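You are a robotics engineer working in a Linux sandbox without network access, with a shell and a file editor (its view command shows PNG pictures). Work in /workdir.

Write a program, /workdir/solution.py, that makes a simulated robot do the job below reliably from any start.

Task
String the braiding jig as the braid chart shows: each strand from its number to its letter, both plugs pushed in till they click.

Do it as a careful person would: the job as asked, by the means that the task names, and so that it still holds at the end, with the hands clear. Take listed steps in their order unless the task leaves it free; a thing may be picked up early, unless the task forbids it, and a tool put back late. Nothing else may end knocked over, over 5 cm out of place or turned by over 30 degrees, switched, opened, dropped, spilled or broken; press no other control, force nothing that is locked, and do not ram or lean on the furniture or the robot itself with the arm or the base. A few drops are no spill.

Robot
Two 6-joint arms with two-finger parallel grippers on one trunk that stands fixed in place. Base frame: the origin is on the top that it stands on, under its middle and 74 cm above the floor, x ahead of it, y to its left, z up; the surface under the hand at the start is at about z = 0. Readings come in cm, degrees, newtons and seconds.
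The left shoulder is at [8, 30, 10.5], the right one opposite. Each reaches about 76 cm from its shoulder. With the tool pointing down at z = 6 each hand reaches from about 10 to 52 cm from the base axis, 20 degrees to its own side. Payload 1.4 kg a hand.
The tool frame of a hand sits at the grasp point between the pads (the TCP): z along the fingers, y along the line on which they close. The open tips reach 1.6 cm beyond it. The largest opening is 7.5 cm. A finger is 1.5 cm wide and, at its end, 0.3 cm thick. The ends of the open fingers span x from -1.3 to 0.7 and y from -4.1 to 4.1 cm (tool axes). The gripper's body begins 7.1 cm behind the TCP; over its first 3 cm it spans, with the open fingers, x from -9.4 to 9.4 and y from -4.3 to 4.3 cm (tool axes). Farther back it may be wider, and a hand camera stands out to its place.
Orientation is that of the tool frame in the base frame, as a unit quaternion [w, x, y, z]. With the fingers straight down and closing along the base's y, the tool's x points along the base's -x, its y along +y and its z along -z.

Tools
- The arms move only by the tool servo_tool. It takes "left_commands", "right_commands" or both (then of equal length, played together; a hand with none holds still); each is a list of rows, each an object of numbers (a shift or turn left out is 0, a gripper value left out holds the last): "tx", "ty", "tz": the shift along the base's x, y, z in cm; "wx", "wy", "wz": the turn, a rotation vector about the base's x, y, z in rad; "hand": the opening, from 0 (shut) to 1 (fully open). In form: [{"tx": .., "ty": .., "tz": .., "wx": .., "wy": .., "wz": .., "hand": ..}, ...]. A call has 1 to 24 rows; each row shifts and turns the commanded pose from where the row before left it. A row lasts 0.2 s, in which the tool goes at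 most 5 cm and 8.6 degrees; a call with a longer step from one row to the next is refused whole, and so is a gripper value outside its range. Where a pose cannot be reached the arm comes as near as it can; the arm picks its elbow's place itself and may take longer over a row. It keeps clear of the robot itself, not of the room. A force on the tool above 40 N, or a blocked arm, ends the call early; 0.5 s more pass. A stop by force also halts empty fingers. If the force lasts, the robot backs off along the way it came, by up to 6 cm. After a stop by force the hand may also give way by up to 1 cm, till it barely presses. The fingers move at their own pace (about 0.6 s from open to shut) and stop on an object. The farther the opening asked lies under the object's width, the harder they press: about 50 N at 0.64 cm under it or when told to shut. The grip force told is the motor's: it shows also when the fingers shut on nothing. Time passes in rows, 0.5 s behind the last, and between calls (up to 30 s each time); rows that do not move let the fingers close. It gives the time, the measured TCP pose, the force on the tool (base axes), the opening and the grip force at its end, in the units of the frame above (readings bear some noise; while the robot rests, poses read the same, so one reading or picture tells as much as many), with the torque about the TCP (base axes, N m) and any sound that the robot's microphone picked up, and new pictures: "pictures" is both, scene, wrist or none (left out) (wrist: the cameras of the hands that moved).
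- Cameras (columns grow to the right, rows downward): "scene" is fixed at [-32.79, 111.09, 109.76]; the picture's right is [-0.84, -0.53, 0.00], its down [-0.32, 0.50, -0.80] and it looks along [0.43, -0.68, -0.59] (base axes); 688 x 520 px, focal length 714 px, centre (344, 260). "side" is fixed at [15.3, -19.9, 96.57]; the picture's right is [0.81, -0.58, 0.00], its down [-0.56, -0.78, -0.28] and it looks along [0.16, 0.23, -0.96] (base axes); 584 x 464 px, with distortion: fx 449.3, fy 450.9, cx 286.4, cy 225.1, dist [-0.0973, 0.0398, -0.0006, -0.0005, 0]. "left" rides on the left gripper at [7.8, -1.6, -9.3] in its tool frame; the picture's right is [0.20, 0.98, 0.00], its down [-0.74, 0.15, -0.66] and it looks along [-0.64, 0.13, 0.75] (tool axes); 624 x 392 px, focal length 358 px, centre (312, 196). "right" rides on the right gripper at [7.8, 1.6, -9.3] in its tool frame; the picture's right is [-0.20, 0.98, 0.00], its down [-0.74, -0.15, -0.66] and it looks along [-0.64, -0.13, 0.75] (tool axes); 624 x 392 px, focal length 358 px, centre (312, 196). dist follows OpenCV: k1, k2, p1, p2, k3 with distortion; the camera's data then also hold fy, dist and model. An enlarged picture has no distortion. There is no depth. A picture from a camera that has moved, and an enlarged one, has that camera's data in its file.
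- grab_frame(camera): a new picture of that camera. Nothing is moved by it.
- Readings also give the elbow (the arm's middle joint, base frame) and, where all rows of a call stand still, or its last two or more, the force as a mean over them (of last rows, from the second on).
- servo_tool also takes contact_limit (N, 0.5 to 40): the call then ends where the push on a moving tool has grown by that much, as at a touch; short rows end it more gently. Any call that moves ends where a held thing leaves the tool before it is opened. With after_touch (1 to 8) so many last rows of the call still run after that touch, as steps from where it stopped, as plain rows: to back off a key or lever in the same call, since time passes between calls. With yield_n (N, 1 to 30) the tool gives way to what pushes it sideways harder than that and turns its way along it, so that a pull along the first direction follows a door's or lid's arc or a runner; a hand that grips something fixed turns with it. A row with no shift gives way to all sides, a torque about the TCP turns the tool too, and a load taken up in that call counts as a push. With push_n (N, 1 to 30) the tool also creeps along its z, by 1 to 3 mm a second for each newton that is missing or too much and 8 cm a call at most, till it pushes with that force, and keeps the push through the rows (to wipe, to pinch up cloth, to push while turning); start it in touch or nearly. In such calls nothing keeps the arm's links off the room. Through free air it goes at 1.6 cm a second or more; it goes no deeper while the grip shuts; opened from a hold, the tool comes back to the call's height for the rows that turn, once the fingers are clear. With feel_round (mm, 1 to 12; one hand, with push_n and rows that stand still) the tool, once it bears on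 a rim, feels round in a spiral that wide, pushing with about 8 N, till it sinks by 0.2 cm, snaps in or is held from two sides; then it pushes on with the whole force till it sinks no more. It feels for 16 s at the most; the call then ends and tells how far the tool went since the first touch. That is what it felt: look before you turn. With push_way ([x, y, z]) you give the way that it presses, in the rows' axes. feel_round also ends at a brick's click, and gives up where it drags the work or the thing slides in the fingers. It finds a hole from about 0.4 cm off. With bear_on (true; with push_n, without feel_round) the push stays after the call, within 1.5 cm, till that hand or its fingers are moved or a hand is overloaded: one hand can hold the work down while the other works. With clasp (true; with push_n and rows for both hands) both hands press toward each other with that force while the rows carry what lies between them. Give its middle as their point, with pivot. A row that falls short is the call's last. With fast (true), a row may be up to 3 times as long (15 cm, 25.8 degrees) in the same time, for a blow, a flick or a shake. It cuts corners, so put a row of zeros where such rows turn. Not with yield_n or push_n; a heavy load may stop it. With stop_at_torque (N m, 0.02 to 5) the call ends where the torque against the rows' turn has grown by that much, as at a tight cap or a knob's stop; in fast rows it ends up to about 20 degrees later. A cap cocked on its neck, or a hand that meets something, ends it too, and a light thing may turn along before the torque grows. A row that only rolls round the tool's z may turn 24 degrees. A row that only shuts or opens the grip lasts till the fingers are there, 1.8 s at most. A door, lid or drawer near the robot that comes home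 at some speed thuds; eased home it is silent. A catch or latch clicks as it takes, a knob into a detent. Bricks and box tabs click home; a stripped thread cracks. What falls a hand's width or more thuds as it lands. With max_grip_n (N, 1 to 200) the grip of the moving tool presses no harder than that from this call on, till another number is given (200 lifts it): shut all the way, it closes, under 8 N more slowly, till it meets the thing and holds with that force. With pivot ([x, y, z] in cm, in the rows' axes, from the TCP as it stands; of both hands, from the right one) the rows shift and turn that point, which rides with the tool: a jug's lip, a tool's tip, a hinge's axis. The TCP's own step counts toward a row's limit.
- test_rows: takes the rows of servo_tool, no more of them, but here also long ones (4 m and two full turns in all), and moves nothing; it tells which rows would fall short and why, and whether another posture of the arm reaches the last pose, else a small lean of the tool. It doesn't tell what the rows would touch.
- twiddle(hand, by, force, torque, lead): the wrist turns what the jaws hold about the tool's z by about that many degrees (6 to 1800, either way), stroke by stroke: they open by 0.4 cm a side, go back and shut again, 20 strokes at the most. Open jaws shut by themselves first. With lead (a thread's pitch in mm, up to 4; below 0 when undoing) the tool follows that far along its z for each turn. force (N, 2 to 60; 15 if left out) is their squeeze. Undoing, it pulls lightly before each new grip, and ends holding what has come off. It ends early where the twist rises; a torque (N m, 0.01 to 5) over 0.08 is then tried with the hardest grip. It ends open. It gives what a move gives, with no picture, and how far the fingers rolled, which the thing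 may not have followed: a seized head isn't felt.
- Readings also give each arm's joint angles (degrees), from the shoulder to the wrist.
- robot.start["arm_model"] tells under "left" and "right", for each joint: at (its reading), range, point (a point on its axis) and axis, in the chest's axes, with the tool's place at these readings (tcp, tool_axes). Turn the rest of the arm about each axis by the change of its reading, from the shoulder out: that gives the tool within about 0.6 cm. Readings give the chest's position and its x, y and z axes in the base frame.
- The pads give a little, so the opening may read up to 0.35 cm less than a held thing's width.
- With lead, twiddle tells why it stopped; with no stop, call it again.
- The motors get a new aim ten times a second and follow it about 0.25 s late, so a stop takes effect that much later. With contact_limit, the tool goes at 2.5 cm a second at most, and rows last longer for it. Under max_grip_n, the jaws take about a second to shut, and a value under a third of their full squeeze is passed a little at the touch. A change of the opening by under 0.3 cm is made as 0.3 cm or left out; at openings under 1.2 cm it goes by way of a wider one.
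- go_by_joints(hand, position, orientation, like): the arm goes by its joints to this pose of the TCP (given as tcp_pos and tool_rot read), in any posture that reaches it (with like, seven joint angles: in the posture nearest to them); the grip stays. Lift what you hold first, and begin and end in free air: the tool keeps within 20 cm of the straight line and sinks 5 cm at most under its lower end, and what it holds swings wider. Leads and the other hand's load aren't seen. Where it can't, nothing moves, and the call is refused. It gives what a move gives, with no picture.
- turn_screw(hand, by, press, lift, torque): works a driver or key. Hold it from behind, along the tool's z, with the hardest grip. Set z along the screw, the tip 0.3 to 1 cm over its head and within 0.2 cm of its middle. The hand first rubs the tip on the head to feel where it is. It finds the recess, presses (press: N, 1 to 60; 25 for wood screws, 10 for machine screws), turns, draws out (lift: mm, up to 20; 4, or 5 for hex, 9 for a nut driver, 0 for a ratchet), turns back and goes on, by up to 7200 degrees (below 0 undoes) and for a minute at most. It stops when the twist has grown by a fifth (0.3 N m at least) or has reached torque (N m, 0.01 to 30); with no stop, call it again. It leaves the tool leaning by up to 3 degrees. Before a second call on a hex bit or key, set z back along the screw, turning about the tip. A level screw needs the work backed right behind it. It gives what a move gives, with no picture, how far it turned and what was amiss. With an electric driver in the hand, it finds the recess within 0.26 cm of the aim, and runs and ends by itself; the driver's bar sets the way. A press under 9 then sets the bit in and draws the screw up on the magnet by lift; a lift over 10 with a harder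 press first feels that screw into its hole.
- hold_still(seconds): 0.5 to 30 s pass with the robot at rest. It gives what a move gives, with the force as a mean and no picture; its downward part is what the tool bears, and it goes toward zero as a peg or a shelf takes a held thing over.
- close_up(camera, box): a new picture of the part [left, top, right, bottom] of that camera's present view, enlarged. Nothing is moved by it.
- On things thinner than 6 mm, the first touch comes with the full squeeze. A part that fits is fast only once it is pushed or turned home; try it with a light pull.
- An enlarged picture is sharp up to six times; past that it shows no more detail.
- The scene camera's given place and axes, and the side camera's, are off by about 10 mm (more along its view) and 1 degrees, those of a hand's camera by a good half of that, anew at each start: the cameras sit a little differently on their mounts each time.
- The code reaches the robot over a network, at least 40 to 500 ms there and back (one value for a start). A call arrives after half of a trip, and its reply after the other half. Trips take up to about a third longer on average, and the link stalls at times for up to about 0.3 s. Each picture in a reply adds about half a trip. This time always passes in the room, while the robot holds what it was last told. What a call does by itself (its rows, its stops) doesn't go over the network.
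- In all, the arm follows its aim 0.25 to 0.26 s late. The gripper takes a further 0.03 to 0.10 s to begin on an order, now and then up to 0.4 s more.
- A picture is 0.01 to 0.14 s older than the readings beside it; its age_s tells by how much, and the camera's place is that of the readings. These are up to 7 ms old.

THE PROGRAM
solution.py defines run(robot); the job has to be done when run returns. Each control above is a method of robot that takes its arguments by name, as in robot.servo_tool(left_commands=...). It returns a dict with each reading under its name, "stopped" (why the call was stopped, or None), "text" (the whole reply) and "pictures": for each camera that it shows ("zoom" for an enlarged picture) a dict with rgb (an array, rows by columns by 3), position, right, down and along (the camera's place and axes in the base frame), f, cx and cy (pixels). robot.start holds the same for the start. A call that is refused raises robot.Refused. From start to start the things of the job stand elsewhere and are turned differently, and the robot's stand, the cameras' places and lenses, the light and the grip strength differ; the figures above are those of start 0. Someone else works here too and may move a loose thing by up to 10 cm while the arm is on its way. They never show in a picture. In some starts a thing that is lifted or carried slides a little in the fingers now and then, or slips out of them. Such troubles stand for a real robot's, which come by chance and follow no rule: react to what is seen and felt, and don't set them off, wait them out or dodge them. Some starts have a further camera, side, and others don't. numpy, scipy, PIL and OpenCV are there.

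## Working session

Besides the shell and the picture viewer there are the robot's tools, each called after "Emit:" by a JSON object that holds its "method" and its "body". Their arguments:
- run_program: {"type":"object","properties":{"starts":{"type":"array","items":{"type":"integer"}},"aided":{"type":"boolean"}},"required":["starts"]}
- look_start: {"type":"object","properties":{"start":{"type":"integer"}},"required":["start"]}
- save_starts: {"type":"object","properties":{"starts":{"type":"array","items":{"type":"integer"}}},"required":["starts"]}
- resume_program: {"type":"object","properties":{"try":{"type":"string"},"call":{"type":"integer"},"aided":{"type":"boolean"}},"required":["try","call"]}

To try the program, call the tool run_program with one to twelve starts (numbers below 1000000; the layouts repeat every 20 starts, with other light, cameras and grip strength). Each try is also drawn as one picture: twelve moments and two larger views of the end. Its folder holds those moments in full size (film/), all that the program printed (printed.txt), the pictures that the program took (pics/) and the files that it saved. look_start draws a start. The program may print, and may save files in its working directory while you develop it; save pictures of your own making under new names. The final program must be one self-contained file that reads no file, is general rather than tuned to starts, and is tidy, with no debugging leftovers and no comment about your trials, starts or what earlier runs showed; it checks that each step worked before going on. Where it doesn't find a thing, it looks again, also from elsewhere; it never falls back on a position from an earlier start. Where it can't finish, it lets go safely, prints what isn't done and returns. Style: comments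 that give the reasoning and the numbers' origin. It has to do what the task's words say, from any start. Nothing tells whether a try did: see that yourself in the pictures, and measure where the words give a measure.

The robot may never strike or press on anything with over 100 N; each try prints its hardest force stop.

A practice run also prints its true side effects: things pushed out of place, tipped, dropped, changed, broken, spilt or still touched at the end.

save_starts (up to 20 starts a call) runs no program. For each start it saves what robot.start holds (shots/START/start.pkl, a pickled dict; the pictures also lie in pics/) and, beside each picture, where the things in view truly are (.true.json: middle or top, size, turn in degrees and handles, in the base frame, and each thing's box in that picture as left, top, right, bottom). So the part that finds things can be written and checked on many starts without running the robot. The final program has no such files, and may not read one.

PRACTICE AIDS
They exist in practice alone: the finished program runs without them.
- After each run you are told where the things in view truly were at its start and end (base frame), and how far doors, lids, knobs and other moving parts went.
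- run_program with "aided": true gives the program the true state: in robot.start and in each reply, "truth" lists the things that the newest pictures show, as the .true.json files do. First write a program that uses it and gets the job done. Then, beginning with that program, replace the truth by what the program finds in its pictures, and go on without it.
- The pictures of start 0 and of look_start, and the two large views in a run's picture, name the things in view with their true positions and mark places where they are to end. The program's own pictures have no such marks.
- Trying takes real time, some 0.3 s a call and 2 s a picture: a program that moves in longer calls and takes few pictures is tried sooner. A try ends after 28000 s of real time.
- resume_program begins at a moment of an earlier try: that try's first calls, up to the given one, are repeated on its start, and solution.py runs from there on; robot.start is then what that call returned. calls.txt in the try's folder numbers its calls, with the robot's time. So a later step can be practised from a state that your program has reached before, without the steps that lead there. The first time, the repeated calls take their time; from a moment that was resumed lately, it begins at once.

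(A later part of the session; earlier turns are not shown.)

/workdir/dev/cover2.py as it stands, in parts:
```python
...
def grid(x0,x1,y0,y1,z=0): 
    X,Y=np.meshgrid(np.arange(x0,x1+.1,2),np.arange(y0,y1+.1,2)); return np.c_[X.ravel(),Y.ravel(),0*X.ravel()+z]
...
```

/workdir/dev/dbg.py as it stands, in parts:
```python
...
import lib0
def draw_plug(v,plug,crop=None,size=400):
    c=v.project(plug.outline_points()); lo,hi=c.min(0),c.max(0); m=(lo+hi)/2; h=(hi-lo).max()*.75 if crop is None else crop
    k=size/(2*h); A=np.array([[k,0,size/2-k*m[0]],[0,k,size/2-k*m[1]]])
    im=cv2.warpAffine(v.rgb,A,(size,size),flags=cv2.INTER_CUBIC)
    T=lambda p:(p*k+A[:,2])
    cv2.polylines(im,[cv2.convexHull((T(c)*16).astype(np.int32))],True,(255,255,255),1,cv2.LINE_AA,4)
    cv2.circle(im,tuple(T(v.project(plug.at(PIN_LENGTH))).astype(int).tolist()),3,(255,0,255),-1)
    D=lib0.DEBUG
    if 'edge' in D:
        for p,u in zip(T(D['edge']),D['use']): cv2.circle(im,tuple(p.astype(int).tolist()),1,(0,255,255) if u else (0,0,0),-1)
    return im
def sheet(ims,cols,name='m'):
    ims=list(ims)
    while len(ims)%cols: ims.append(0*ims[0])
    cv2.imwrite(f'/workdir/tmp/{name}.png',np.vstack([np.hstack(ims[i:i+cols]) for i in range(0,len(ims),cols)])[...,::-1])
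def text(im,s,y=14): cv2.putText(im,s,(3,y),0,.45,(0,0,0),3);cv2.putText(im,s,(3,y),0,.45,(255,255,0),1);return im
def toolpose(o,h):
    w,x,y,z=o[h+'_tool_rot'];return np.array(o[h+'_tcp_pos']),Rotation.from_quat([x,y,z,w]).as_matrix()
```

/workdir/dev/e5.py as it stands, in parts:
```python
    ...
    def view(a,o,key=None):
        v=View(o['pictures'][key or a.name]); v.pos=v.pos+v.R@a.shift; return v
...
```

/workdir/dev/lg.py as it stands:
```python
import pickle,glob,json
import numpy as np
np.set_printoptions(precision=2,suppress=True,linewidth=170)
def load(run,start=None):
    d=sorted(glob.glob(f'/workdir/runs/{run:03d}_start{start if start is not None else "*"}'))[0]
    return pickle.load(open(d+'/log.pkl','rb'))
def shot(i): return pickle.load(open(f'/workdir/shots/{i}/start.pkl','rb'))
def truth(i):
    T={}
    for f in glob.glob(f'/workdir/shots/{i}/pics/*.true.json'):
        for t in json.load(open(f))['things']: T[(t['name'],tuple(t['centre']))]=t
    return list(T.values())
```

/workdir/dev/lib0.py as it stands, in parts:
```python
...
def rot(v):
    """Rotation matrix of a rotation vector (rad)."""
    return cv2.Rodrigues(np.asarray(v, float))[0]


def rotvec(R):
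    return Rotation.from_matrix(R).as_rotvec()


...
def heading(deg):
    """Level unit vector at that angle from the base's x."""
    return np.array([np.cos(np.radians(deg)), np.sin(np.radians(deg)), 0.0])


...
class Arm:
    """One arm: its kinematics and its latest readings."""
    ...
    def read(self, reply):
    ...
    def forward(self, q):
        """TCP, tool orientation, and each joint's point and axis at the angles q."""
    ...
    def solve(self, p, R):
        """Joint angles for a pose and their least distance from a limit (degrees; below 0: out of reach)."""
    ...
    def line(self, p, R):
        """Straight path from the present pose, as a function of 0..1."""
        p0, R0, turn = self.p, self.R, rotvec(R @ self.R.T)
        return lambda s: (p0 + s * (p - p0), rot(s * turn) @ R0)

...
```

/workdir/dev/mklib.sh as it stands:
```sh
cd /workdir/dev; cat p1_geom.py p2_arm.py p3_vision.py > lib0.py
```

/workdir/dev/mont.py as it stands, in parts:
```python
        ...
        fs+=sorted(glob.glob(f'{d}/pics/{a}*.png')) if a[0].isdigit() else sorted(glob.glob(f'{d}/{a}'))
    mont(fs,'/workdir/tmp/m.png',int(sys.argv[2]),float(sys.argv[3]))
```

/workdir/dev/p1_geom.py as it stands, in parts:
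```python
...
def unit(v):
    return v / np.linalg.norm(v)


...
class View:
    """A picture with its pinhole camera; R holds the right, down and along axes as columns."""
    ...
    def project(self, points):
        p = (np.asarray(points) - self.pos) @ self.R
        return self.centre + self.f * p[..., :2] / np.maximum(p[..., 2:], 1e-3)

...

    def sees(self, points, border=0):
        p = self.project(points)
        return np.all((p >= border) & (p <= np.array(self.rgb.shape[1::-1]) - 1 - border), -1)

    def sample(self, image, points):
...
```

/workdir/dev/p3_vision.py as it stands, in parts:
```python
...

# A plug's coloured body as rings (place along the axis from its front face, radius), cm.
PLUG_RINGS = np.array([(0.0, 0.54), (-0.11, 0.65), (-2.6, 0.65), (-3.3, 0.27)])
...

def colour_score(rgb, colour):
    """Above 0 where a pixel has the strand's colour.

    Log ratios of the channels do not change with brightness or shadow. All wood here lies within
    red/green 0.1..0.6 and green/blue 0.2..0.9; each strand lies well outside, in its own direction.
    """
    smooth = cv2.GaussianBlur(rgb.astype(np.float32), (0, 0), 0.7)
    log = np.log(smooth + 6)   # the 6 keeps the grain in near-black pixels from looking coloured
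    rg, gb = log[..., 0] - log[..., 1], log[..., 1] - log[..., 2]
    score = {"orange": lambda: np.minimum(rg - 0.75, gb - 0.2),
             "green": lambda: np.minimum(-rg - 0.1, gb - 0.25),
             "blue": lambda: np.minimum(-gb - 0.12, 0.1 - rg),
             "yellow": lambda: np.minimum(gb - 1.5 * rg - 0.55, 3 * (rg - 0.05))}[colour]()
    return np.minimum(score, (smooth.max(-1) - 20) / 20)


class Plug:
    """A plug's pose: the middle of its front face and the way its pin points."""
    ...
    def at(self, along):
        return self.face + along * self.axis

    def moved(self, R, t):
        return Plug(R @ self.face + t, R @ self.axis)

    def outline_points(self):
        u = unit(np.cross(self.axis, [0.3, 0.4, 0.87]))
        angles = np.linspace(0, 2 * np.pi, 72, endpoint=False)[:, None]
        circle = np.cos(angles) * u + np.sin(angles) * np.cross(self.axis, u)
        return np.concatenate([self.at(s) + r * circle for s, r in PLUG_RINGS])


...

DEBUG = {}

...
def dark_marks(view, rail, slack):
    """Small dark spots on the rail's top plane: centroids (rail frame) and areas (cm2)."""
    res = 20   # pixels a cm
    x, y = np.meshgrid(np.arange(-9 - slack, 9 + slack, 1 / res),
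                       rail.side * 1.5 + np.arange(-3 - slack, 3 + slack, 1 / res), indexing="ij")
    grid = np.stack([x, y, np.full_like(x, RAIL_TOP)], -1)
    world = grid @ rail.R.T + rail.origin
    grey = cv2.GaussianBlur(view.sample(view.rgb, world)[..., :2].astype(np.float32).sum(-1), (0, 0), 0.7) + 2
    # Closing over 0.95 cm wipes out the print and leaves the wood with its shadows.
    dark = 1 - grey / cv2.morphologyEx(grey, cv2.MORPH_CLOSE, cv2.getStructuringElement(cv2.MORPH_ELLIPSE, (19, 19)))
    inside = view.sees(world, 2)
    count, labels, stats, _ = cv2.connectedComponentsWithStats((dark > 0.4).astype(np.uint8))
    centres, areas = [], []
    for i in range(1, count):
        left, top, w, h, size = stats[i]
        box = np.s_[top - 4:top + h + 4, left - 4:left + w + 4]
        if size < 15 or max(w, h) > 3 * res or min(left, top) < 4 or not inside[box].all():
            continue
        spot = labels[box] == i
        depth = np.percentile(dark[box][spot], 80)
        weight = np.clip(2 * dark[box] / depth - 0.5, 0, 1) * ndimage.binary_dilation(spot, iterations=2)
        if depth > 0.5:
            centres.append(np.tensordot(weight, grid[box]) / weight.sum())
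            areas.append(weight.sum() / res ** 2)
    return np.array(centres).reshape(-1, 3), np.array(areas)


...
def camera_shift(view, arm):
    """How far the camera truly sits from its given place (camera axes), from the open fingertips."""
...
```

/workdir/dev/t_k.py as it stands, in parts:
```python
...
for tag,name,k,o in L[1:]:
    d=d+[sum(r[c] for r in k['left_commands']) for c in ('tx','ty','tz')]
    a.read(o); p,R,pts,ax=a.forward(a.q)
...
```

```bash
cd /workdir/runs; cat 010*/printed.txt | head -40
```

```text
  settle [0.   0.13]
  settle [0.71 0.1  0.05 0.04 0.18 0.17]
0 0 [([38.6, 9.1, 2.9], -180.0, 96)] -> [([38.6, 9.4, 2.6], 180.0, 95)] [-0.    0.65 -0.33] [-0.02  0.11 -0.49] [-0.08, -6.22, 0.35]
  settle [0.26 0.05]
  settle [0.07 0.01 0.16 0.44 0.24 0.11]
0 0.2 [([38.7, 9.1, 3.3], -180.0, 98)] -> [([38.8, 9.4, 3.7], 180.0, 97)] [0.02 0.6  0.34] [-0.57 -0.29 -0.66] [-0.14, -6.57, 0.69]
  settle [0.63 0.01]
  settle [0.01 0.09 0.33 0.29 0.07 0.02]
0 0.4 [([38.6, 9.1, 3.4], -180.0, 98)] -> [([38.6, 9.4, 3.5], 180.0, 97)] [0.03 0.65 0.  ] [-0.47 -0.81 -0.27] [0.15, -6.69, 0.7]
  settle [1.18 0.41]
  settle [0.3  0.42 0.35 0.04]
0 -0.2 [([38.6, 8.9, 2.9], 180.0, 98)] -> [([38.6, 9.7, 3.1], 180.0, 97)] [-0.13  0.97  0.14] [-0.47 -0.2  -0.81] [-0.3, -6.56, -0.27]
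  settle [0.85 0.13]
  settle [0.09 0.08 0.39 0.18 0.12 0.2 ]
0 -0.4 [([38.6, 9.1, 2.8], 180.0, 98)] -> [([38.5, 9.4, 2.6], 180.0, 97)] [-0.18  0.66 -0.2 ] [-0.53 -0.23 -0.33] [-0.61, -6.18, -0.12]
  settle [0.18 0.05]
  settle [0.09 0.2  0.35 0.12 0.08 0.05]
-0.2 0 [([38.6, 8.9, 3.5], -180.0, 98)] -> [([38.6, 9.6, 3.1], 180.0, 97)] [-0.08  1.   -0.36] [-0.1   0.19 -0.49] [-0.96, -5.44, -0.8]
  settle [0.68 0.17]
  settle [0.1  0.28 0.43 0.23 0.01]
-0.4 0 [([38.2, 9.1, 3.0], 180.0, 97)] -> [([38.5, 9.6, 3.1], 179.0, 95)] [0.26 0.81 0.08] [-0.45 -0.8  -0.43] [0.59, -5.38, 0.13]
  settle [0.67 0.08]
  settle [0.05 0.02 0.45 0.36 0.07 0.05]
-0.6 0 [([38.1, 8.9, 3.2], 180.0, 96)] -> [([38.6, 9.6, 3.2], 180.0, 94)] [ 0.36  0.92 -0.07] [-0.71 -0.39 -0.2 ] [0.18, -4.95, -0.28]
  settle [0.67 0.15]
  settle [0.05 0.22 0.36 0.04 0.04 0.03]
0.2 0 [([38.8, 9.1, 3.0], 180.0, 95)] -> [([38.8, 9.5, 3.1], -180.0, 94)] [-0.07  0.65  0.05] [-0.41 -0.25  0.01] [-1.13, -6.42, -0.01]
```

```bash
cd /workdir/dev; cat > t_f.py <<'E'
from dbg import *
import matplotlib; matplotlib.use('Agg'); import matplotlib.pyplot as plt
L=load(10); a=Arm(L[0][3],'left')
def ik(p,R,q):
    for _ in range(8):
        p0,R0,pts,ax=a.forward(q)
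        q=q+np.linalg.solve(np.vstack([np.cross(ax,p0-pts).T,ax.T]),np.r_[p-p0,rotvec(R@R0.T)])
    return q
pc,Rc=a.p.copy(),a.R.copy();Q=[];C=[];T=[]
for tag,name,k,o in L[1:]:
    for r in k.get('left_commands',[]):
        pc=pc+[r['tx'],r['ty'],r['tz']];Rc=rot([r['wx'],r['wy'],r['wz']])@Rc
    a.read(o);Q.append(ik(a.p,a.R,a.q));C.append(ik(pc,Rc,a.q));T.append(tag)
Q=np.degrees(Q);C=np.degrees(C);T=np.array(T)
fig,ax=plt.subplots(6,2,figsize=(15,13),gridspec_kw=dict(width_ratios=[3,1]))
for j in range(6):
    ax[j,0].plot(Q[:,j],'.-');ax[j,0].plot(C[:,j],'.-');ax[j,0].grid()
    m=(T!='in')[1:]
    ax[j,1].plot(np.diff(Q[:,j])[m],(C-Q)[1:,j][m],'.');ax[j,1].grid()
plt.tight_layout();plt.savefig('/workdir/tmp/m.png',dpi=85)
E
python3 t_f.py
```

```text
Traceback (most recent call last):
  File "/workdir/dev/t_f.py", line 2, in <module>
    import matplotlib; matplotlib.use('Agg'); import matplotlib.pyplot as plt
    ^^^^^^^^^^^^^^^^^
ModuleNotFoundError: No module named 'matplotlib'
```

View /workdir/tmp/m.png

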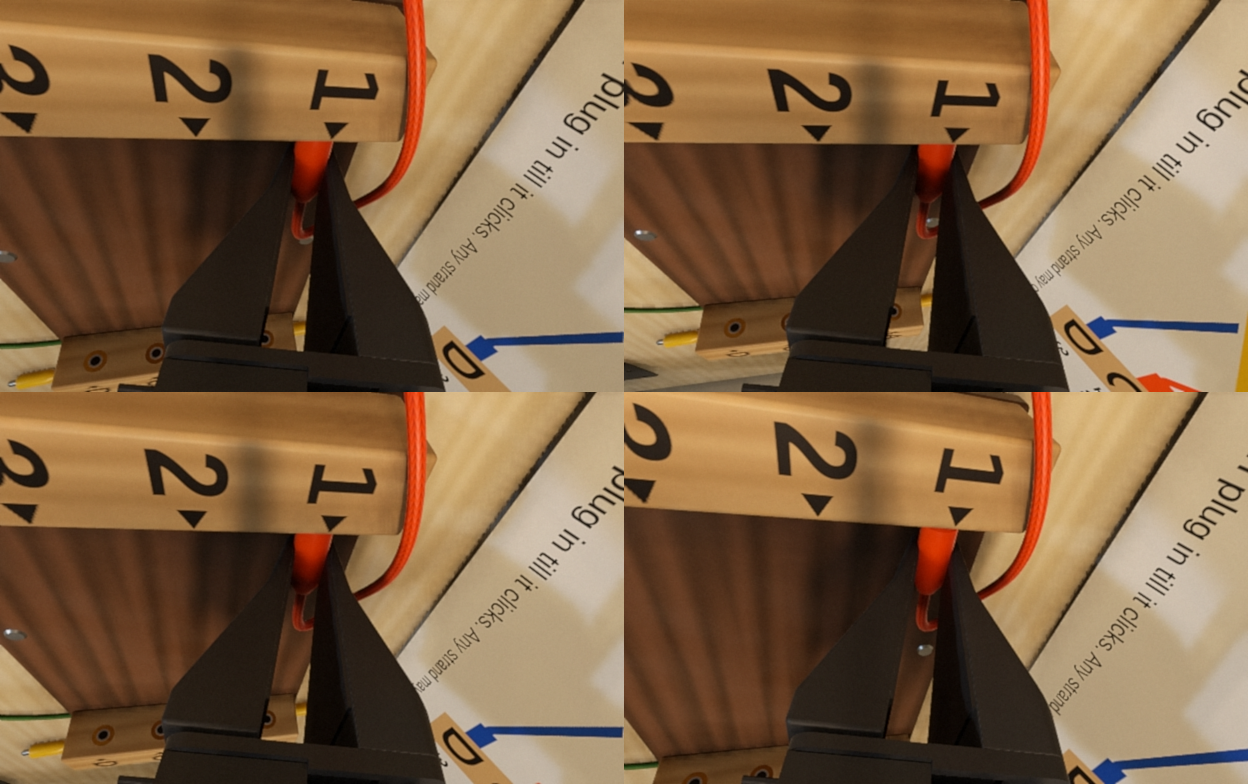

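```bash
cd /workdir/dev; cat >> dbg.py <<'E'
def plot(series,w=700,h=180,lines=True,title=''):
    im=np.full((h,w,3),255,np.uint8)
    X=np.concatenate([np.asarray(s[0],float) for s in series]);Y=np.concatenate([np.asarray(s[1],float) for s in series])
    x0,x1,y0,y1=X.min(),X.max()+1e-9,Y.min(),Y.max()+1e-9
    T=lambda x,y:(int(40+(x-x0)/(x1-x0)*(w-50)),int(h-15-(y-y0)/(y1-y0)*(h-25)))
    for y in np.linspace(y0,y1,5): cv2.line(im,T(x0,y),T(x1,y),(220,220,220));cv2.putText(im,'%.2f'%y,(0,T(x0,y)[1]),0,.33,(0,0,0))
    for x in np.linspace(x0,x1,5): cv2.putText(im,'%.1f'%x,(T(x,y0)[0]-15,h-2),0,.33,(0,0,0))
    if x0<0<x1: cv2.line(im,T(0,y0),T(0,y1),(150,150,150))
    for s,c in zip(series,[(0,0,255),(255,80,0),(0,150,0),(150,0,150),(0,0,0)]):
        P=[T(x,y) for x,y in zip(*s)]
        for p in P: cv2.circle(im,p,2,c,-1)
        if lines: cv2.polylines(im,[np.array(P)],False,c,1,cv2.LINE_AA)
    cv2.putText(im,title,(50,12),0,.4,(0,0,0))
    return im
E
python3 - <<'E'
s=open('t_f.py').read()
s=s.replace("import matplotlib; matplotlib.use('Agg'); import matplotlib.pyplot as plt\n","")
s=s[:s.index('fig,ax')]+'''
n=np.arange(len(Q));m=(T!='in')[1:]
sheet([np.hstack([plot([(n,Q[:,j]),(n,C[:,j])],900,title=f'joint {j+1}'),plot([(np.diff(Q[:,j])[m],(C-Q)[1:,j][m])],400,lines=False)]) for j in range(6)],1)
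'''
open('t_f.py','w').write(s)
E
python3 t_f.py
```

```text
(no output)
```

View /workdir/tmp/m.png

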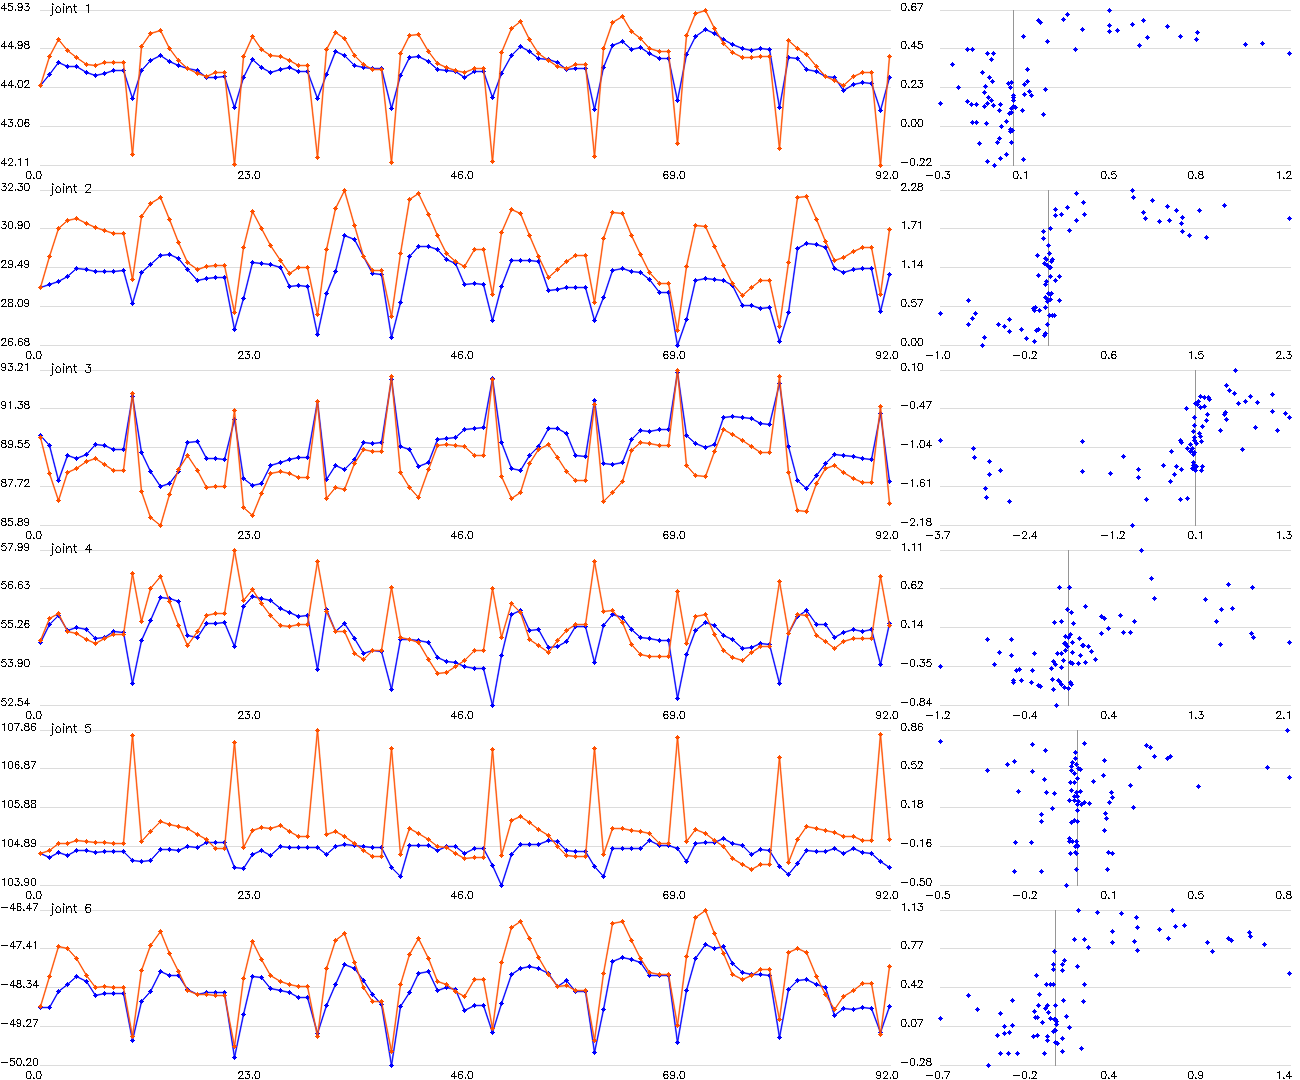

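```bash
cd /workdir/dev; cat > t_lay.py <<'E'
from dbg import *
C=dict(orange=(255,90,0),green=(0,150,0),blue=(0,60,220),yellow=(220,180,0))
ims=[]
for i in range(20):
    T=truth(i); im=np.full((270,340,3),255,np.uint8); P=lambda x,y:(int(170-y*3.8),int(260-x*3.8))
    ch=[t for t in T if t['name']=='braid chart'][0]; xc,yc=ch['centre'][0]-26,ch['centre'][1]
    cv2.rectangle(im,P(xc-9.2,yc-14),P(xc+9.2,yc+14),(120,80,50),1); cv2.line(im,P(xc+16.5,yc-21),P(xc+16.5,yc+21),(0,0,0))
    for y in (-30,30): cv2.circle(im,P(6,y),15,(0,0,0))
    cv2.circle(im,P(0,0),19,(0,0,0))
    for c in C:
        pl=[t for t in T if t['name']==c+' cord plug']
        for t in pl:
            u=heading(t['yaw']+90)*2.1;p=np.array(t['centre']);cv2.line(im,P(*(p-u)[:2]),P(*(p+u)[:2]),C[c],4)
        if len(pl)==2: cv2.line(im,P(*pl[0]['centre'][:2]),P(*pl[1]['centre'][:2]),C[c],1,cv2.LINE_AA)
    for t in T:
        if 'bead' in t['name'] and 'leaf' not in t['name']: cv2.circle(im,P(*t['centre'][:2]),4,(150,0,150))
    cv2.rectangle(im,(0,0),(339,269),(200,200,200));ims.append(text(im,f'{i} {xc:.0f} {yc:.0f}'))
sheet(ims,4)
E
python3 t_lay.py; cat cover2.py cover.py
```

```text
from cover import *
from scipy.optimize import differential_evolution
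dd=cv2.dilate(dark.astype(np.uint8),np.ones((15,15)))>0
def grid(x0,x1,y0,y1,z=0): 
    X,Y=np.meshgrid(np.arange(x0,x1+.1,2),np.arange(y0,y1+.1,2)); return np.c_[X.ravel(),Y.ravel(),0*X.ravel()+z]
def best(G,name,zmax=45):
    def f(a):
        pos=a[:3];R=toolR(*a[3:]);c=pos+R@cp;C=R@cR
        P=(G-c)@C;u=312+357.8*P[:,0]/P[:,2];v=196+357.8*P[:,1]/P[:,2]
        ok=(P[:,2]>0)&(u>8)&(u<615)&(v>8)&(v<384);ok[ok]=~dd[v[ok].astype(int),u[ok].astype(int)]
        d=np.linalg.norm(G-c,axis=1);res=np.mean(d/np.sqrt(max(c[2],1)/d))
        return -ok.mean()+res/400
    def g(a):
        q,e,m=K.ik(a[:3],toolR(*a[3:]));return f(a)+max(0,8-m.min())*0.03+min(e,1)
    r=differential_evolution(g,[(16,44),(6,36),(12,zmax),(-130,60),(-50,40),(-40,40)],maxiter=35,popsize=8,seed=1,polish=False)
    a=r.x.round();print(name,f(a));return cover(tuple(int(v) for v in a[:3]),*[int(v) for v in a[3:]])
ims=[best(grid(4,62,4,38),'all'),best(grid(4,40,4,38),'near'),best(grid(28,62,4,38),'far'),best(grid(24,50,-20,20,3),'jig')]
cv2.imwrite('../tmp/m.png',np.hstack(ims))
from kin import *
import pickle,cv2
np.set_printoptions(precision=1,suppress=True,linewidth=150)
S=[pickle.load(open(f'../shots/{i}/start.pkl','rb')) for i in range(20)]
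K=Kin(S[0],'left')
dark=np.mean([s['pictures']['left']['rgb'].max(2)<70 for s in S],0)>0.7
s=S[0];p=s['pictures']['left'];q=s['left_tool_rot'];Rt=Rot.from_quat([q[1],q[2],q[3],q[0]]).as_matrix()
cp=Rt.T@(p['position']-np.array(s['left_tcp_pos']));cR=Rt.T@np.c_[p['right'],p['down'],p['along']]
print(cp,cR.round(3).tolist())
def cover(pos,view,pitch,roll):
    R=toolR(view,pitch,roll);q,e,m=K.ik(np.array(pos,float),R)
    c=np.array(pos)+R@cp;C=R@cR
    print(pos,view,pitch,roll,'q',np.degrees(q),'err %.1f mar %.0f'%(e,m.min()),'cam',c,'axis',C[:,2])
    X,Y=np.meshgrid(np.arange(65,0,-.25),np.arange(45,-25,-.25),indexing='ij')
    P=(np.stack([X,Y,0*X],-1)-c)@C
    u=312+357.8*P[...,0]/P[...,2];v=196+357.8*P[...,1]/P[...,2]
    ok=(P[...,2]>0)&(u>0)&(u<623)&(v>0)&(v<391)
    ok[ok]=~dark[v[ok].astype(int),u[ok].astype(int)]
    im=np.dstack([ok*200+30]*3).astype(np.uint8)
    for i in range(20):
        import glob,json
        for f in glob.glob(f'../shots/{i}/pics/*.true.json'):
            for t in json.load(open(f))['things']:
                if 'plug' in t['name']:
                    x,y,_=t['centre']; cv2.circle(im,(int((45-abs(y))*4),int((65-x)*4)),2,(0,0,255),-1)
    cv2.rectangle(im,(int((45-13)*4),int((65-45)*4)),(int((45+13)*4),int((65-28)*4)),(255,0,0),1)
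    cv2.putText(im,f'{pos} {view} {pitch} {roll}',(2,12),0,0.4,(0,200,0),1)
    return im
if __name__=='__main__':
    L=[((32,24,28),-90,-30,30),((26,24,30),-90,-35,25),((20,22,22),-100,-35,15),((34,20,30),-110,-40,35),((30,14,26),-100,-25,25),((28,10,20),-120,-30,15),((25,18,34),-115,-45,25),((30,24,36),-110,-40,40)]
    ims=[cover(*a) for a in L]
    cv2.imwrite('../tmp/m.png',np.vstack([np.hstack(ims[:4]),np.hstack(ims[4:])]))Traceback (most recent call last):
  File "/workdir/dev/t_lay.py", line 6, in <module>
    ch=[t for t in T if t['name']=='braid chart'][0]; xc,yc=ch['centre'][0]-26,ch['centre'][1]
       ~~~~~~~~~~~~~~~~~~~~~~~~~~~~~~~~~~~~~~~~~~^^^
IndexError: list index out of range
```

View /workdir/tmp/m.png

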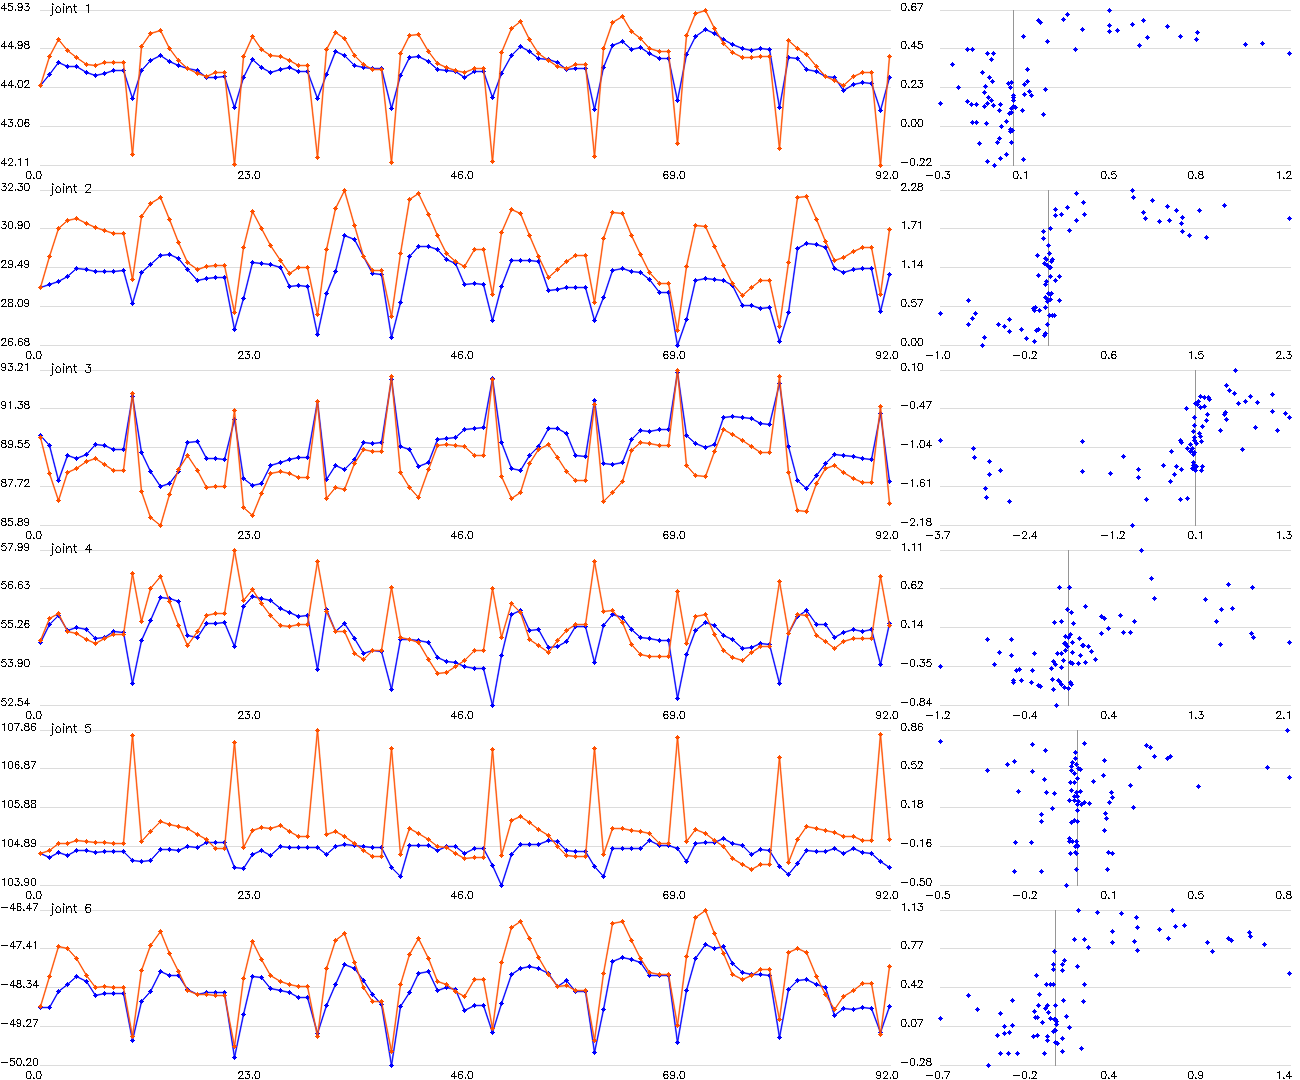

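```bash
cd /workdir/dev; cat >> lg.py <<'E'
OFFS={0:(0,0),1:(0,-5),12:(-10,0),15:(-5,5),19:(-5,-5),**{i:(0,5) for i in (2,3,5,6)},**{i:(-5,0) for i in (4,11,17,18)},**{i:(0,-5) for i in (7,8,9,10,13,14,16)}}
def jig(i): return 38+OFFS[i%20][0],OFFS[i%20][1]
E
sed -i "s/ch=\[t for t in T if t\['name'\]=='braid chart'\]\[0\]; xc,yc=.*/xc,yc=jig(i)/" t_lay.py; python3 t_lay.py
```

```text
(no output)
```

View /workdir/tmp/m.png

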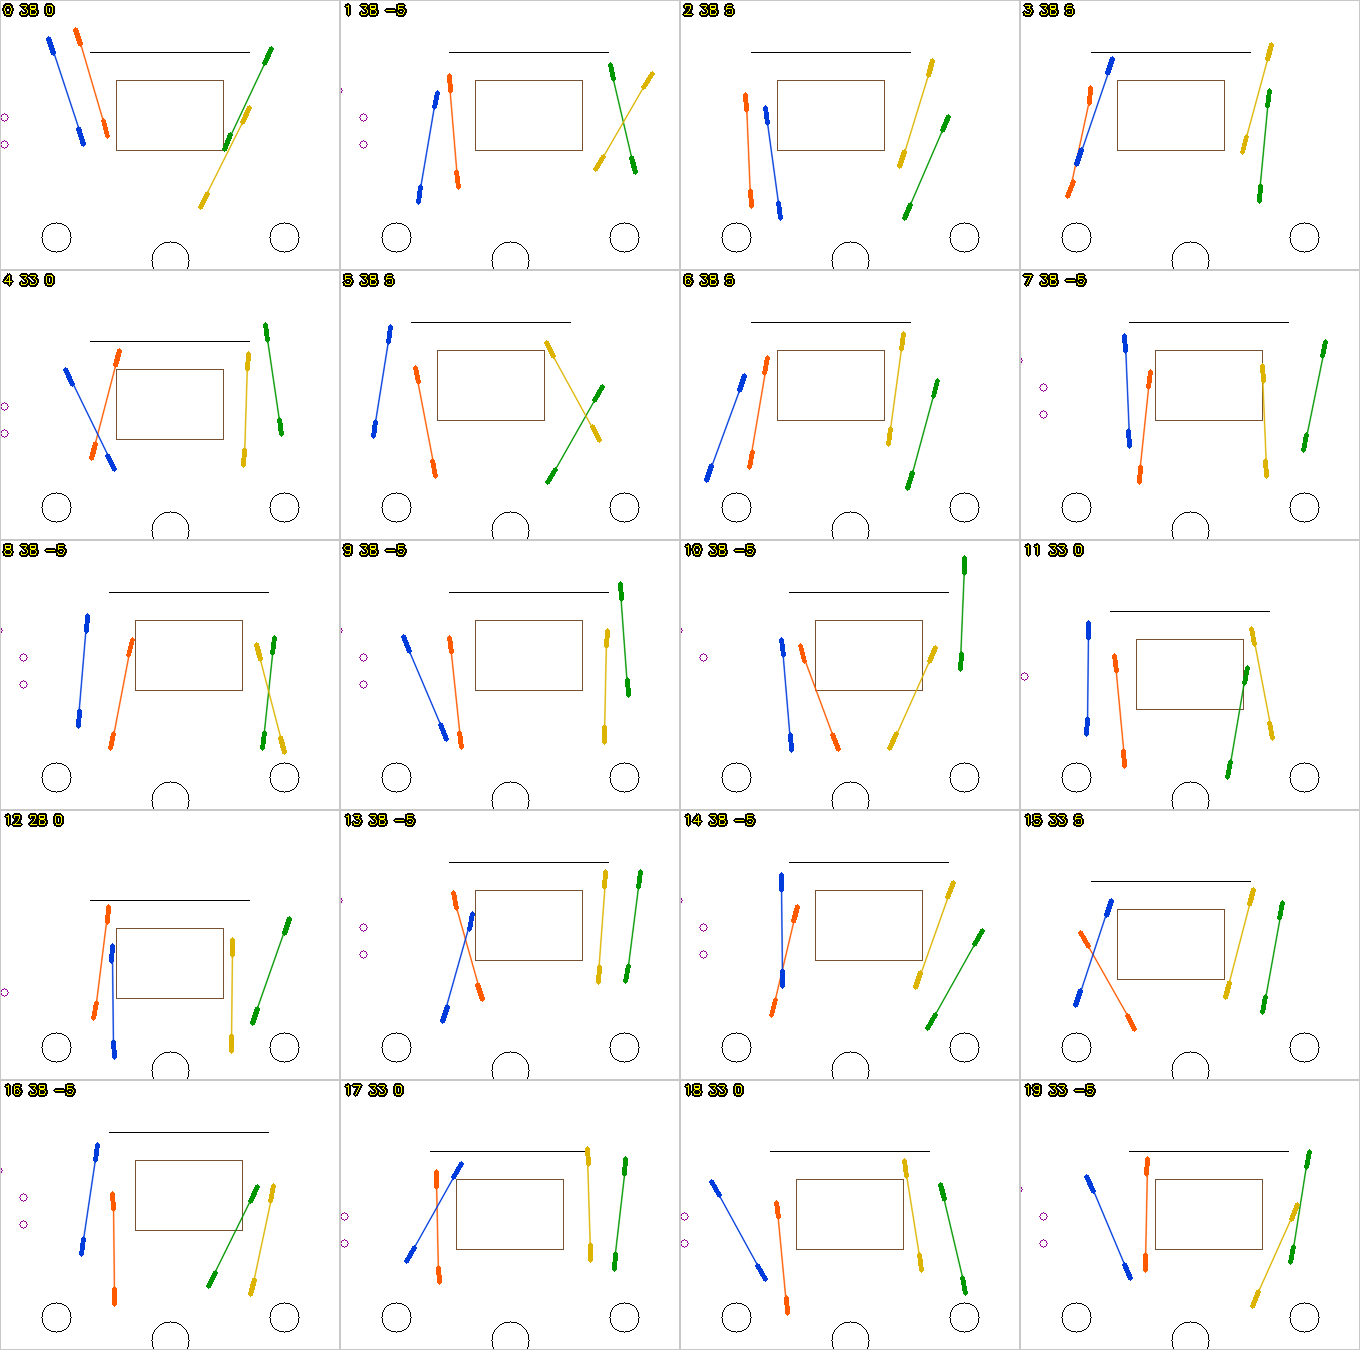

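```bash
cd /workdir/dev; python3 - <<'E'
from dbg import *
ims=[]
for run,st in ((7,11),):
  for i,(tag,name,k,o) in enumerate(load(run,st)):
    if tag in('pre','held0','held1') and i>27: ims.append(text(o['pictures']['zoom']['rgb'].copy(),f'{i} {tag}'))
sheet(ims,2)
E
```

```text
(no output)
```

View /workdir/tmp/m.png

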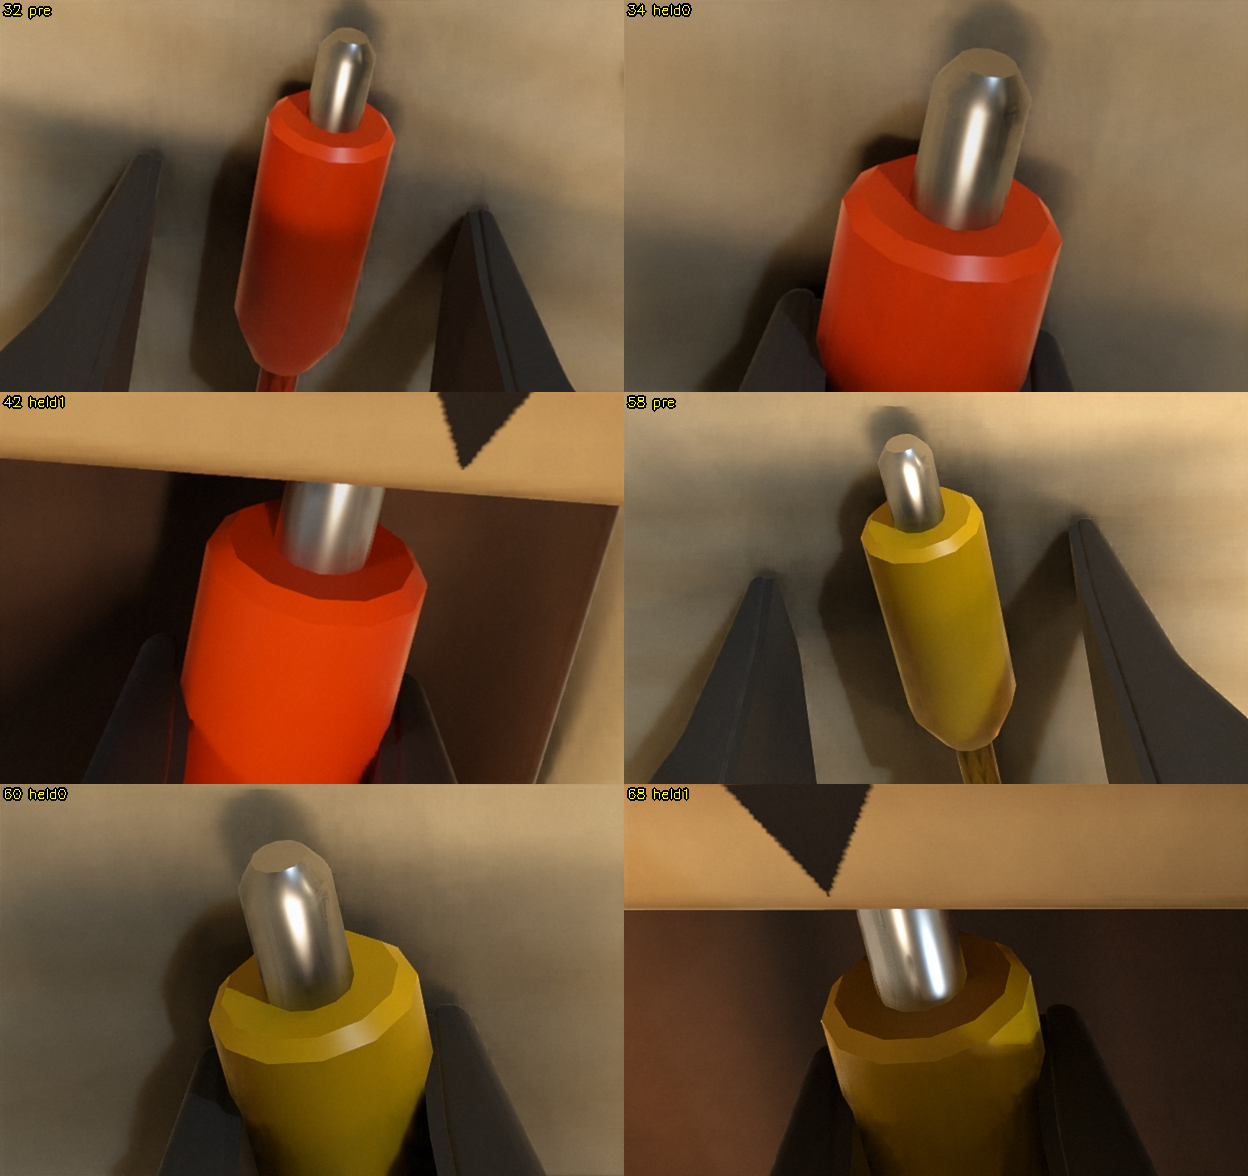

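```bash
cd /workdir/dev; python3 - <<'E'
s=open('p3_vision.py').read()
a=s.index('# A plug\'s coloured body as rings'); b=s.index('def colour_score')
s=s[:a]+'''# A plug's body and pin as rings (place along the axis from the front face, radius), cm, measured
# in enlarged pictures.
BODY = np.array([(0.0, 0.54), (-0.11, 0.64), (-2.6, 0.64), (-3.3, 0.3)])
PIN = np.array([(0.0, 0.27), (0.7, 0.27), (0.9, 0.15)])
PLUG_RADIUS = 0.65
PIN_LENGTH = 0.9


'''+s[b:]
a=s.index('    def outline_points(self):'); b=s.index('DEBUG = {}')
s=s[:a]+'''    def frame(self, eye):
        """Columns: the axis, the way across it towards the eye, and the third."""
        side = unit(np.cross(self.axis, eye - self.face))
        return np.column_stack([self.axis, np.cross(side, self.axis), side])


def ring_points(rings, angles):
    return np.array([(s, r * np.cos(a), r * np.sin(a)) for s, r in rings for a in angles])


def plug_edges(view, plug):
    """Where the plug shows edges: points (its own frame), their normals in the picture, and on which
    side its colour lies (1 against the normal, -1 along it, 0 both or neither)."""
    frame = plug.frame(view.pos)

    def pixels_of(points):
        return view.project(plug.face + points @ frame.T)

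    def curve(corners):
        """Points every 0.08 cm along a line through the corners."""
        along = np.r_[0, np.cumsum(np.linalg.norm(np.diff(corners, axis=0), axis=1))]
        points = np.column_stack([np.interp(np.arange(0, along[-1], 0.08), along, c) for c in corners.T])
        tangent = np.gradient(pixels_of(points), axis=0)
        return points, tangent[:, ::-1] * [1, -1] / (np.linalg.norm(tangent, axis=1, keepdims=True) + 1e-9)

    def silhouette(rings):
        points = ring_points(rings, np.linspace(0, 2 * np.pi, 48, endpoint=False))
        corners = points[cv2.convexHull(pixels_of(points).astype(np.float32), returnPoints=False)[:, 0]]
        return *curve(np.vstack([corners, corners[:1]])), pixels_of(corners).astype(np.float32)

    def within(points, polygon):
        return np.array([cv2.pointPolygonTest(polygon, tuple(p), False) > 0 for p in pixels_of(points)])

    body, body_normals, body_outline = silhouette(BODY)
    pin, pin_normals, pin_outline = silhouette(PIN)
    on_body = within(pin, body_outline)
    if plug.axis @ (view.pos - plug.face) > 0:   # the front shows: the pin before it, and the chamfer's two rims
        free = ~within(body, pin_outline) & (body[:, 0] > BODY[-1, 0] + 0.05)
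        parts = [(pin, pin_normals, -1.0 * on_body)]
        parts += [(*curve(ring_points([ring], np.linspace(-1.2, 1.2, 20))), 0.0) for ring in BODY[:2]]
    else:
        free = body[:, 0] > BODY[-1, 0] + 0.05   # the cord leaves the last ring
        parts = [(pin[~on_body], pin_normals[~on_body], 0.0)]
    parts.append((body[free], body_normals[free], 1.0))
    return [np.concatenate(c) for c in zip(*[(p, n, np.zeros(len(p)) + side) for p, n, side in parts])]


def edge_offsets(image, pixels, normals, reach, sides=None):
    """How far (px) along each normal the image's clearest edge within reach lies, and its contrast."""
    steps = np.arange(-np.ceil(reach) - 1, np.ceil(reach) + 1.1, 0.5)
    grid = (pixels[:, None] + steps[:, None] * normals[:, None]).astype(np.float32)
    profile = cv2.remap(image, grid[..., 0], grid[..., 1], cv2.INTER_LINEAR, borderMode=cv2.BORDER_REPLICATE)
    change, steps = profile[:, :-4] - profile[:, 4:], steps[2:-2]
    contrast = np.linalg.norm(change, axis=-1) if sides is None else np.maximum(change * sides[:, None], 0)
    best = (contrast * np.exp(-(steps / reach) ** 2)).argmax(1)
    peak = contrast[np.arange(len(best)), best]
    weight = np.maximum(contrast - 0.6 * peak[:, None], 0) * (np.abs(steps - steps[best][:, None]) < 2.1) + 1e-9
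    return weight @ steps / weight.sum(1), peak


def fit_plug(view, colour, guess, loose=1.0, slant=0.25, length=9.0):
    """Fit the plug's edges. Its known size gives the distance, so this needs no table plane.

    loose (cm) and slant (rad) tell how far the guess may be off; only `length` cm behind the front
    face are used. Returns the plug and the share of its coloured outline that was found.
    """
    patch = cv2.GaussianBlur((colour_score(view.rgb, colour) > 0).astype(np.float32), (0, 0), 0.8)
    light = np.sqrt(cv2.GaussianBlur(view.rgb.astype(np.float32), (0, 0), 0.7))
    scale = view.f / np.linalg.norm(guess.face - view.pos)   # pixels a cm
    across = guess.frame(view.pos)[:, 1:]

    def plug_of(x):
        axis = unit(guess.axis + across @ x[3:])
        return Plug(guess.at(-1.3) + x[:3] + 1.3 * axis, axis)

    def pixels_of(x, points):
        plug = plug_of(x)
        return view.project(plug.face + points @ plug.frame(view.pos).T)

    # The colour patch cannot be mistaken, so it leads from afar; but gloss pales its rim, so the
    # last rounds go by the sharp changes of brightness.
    x = np.zeros(5)
    for reach, by_colour in [(0.7, True), (0.4, True), (0.25, True), (0.12, True), (0.07, False), (0.04, False), (0.04, False)]:
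        points, normals, sides = plug_edges(view, plug_of(x))
        pixels = pixels_of(x, points)
        use = (points[:, 0] > -length) & view.inside(pixels, 3)
        if use.sum() < 15:
            return guess, 0.0
        points, normals, sides, pixels = points[use], normals[use], sides[use], pixels[use]
        reach = max(reach * scale, 2.0)
        offsets, contrast = edge_offsets(patch if by_colour else light, pixels, normals, reach, sides if by_colour else None)
        weight = np.minimum(contrast / 0.4, 1) / (0.4 * reach)
        DEBUG.update(edge=pixels + offsets[:, None] * normals, use=contrast > 0.3, pixels=pixels, points=points, normals=normals)
        x = least_squares(lambda x: np.r_[weight * (((pixels_of(x, points) - pixels) * normals).sum(1) - offsets),
                                          x[:3] / loose, x[3:] / slant], x, loss="cauchy", max_nfev=8).x
    contrast = edge_offsets(patch, pixels_of(x, points), normals, max(0.08 * scale, 2.0), sides)[1]
    return plug_of(x), np.sum(contrast > 0.4) / max(np.sum(sides != 0), 30)


'''+s[b:]
open('p3_vision.py','w').write(s)
s=open('p1_geom.py').read()
s=s.replace('''    def sees(self, points, border=0):
        p = self.project(points)
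        return np.all((p >= border) & (p <= np.array(self.rgb.shape[1::-1]) - 1 - border), -1)
''','''    def inside(self, pixels, border=0):
        return np.all((pixels >= border) & (pixels <= np.array(self.rgb.shape[1::-1]) - 1 - border), -1)
''')
open('p1_geom.py','w').write(s)
s=open('p3_vision.py').read()
s=s.replace("view.sees(world, 2)","view.inside(view.project(world), 2)")
open('p3_vision.py','w').write(s)
s=open('dbg.py').read()
a=s.index('def draw_plug');b=s.index('def sheet')
s=s[:a]+'''def draw_plug(v,plug,crop=None,size=400):
    pts=plug_edges(v,plug)[0]; c=v.project(plug.face+pts@plug.frame(v.pos).T); lo,hi=c.min(0),c.max(0); m=(lo+hi)/2; h=(hi-lo).max()*.65
    if crop: m=v.project(plug.face); h=crop*v.f/np.linalg.norm(plug.face-v.pos)
    k=size/(2*h); A=np.array([[k,0,size/2-k*m[0]],[0,k,size/2-k*m[1]]])
    im=cv2.warpAffine(v.rgb,A,(size,size),flags=cv2.INTER_CUBIC)
    T=lambda p:(p*k+A[:,2])
    for p in T(c): cv2.circle(im,tuple((p*16).astype(int).tolist()),16,(255,255,255),-1,cv2.LINE_AA,4)
    return im
'''+s[b:]
open('dbg.py','w').write(s)
E
sh mklib.sh; cat > t_fit.py <<'E'
from dbg import *
import time
L=load(7,11); sh={}
for h in('left','right'): sh[h]=camera_shift(View(L[0][3]['pictures'][h]),Arm(L[0][3],h))
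ims=[]
for i,(tag,name,k,o) in enumerate(L):
    h='left' if i<52 else 'right'
    if h+'_tcp_pos' in o: p,R=toolpose(o,h)
    if i>27 and tag in('pre','held0','held1','touch'):
        v=View(o['pictures'].get('zoom') or o['pictures'][h]); v.pos=v.pos+v.R@sh[h]
        t=time.time(); g=Plug([1.4,0,1.0],[1,0,0]).moved(R,p)
        pl,q=fit_plug(v,'orange' if h=='left' else 'yellow',g,length=9 if tag in('pre','touch') else 0.8)
        print(i,tag,round(q,2),R.T@(pl.face-p),np.degrees(R.T@pl.axis)[1:],round(time.time()-t,2))
        ims.append(draw_plug(v,pl,size=360,crop=None if tag in('pre','touch') else 1.2))
sheet(ims,4)
E
python3 t_fit.py
```

```text
31 touch 0.98 [ 1.65 -0.    1.23] [-0.56  0.11] 0.13
32 pre 0.99 [ 1.76 -0.03  1.07] [-1.31 -0.51] 0.12
34 held0 0.98 [1.79 0.02 0.96] [-1.    0.24] 0.12
42 held1 1.0 [ 1.86 -0.05  0.92] [-0.43  1.05] 0.12
57 touch 0.84 [1.55 0.13 0.78] [ 0.05 -4.51] 0.13
58 pre 0.75 [1.55 0.12 0.83] [ 0.26 -7.56] 0.14
60 held0 0.98 [ 1.44 -0.02  0.86] [ 0.02 -3.23] 0.12
68 held1 0.8 [ 1.37 -0.08  0.76] [  1.27 -13.98] 0.13
```

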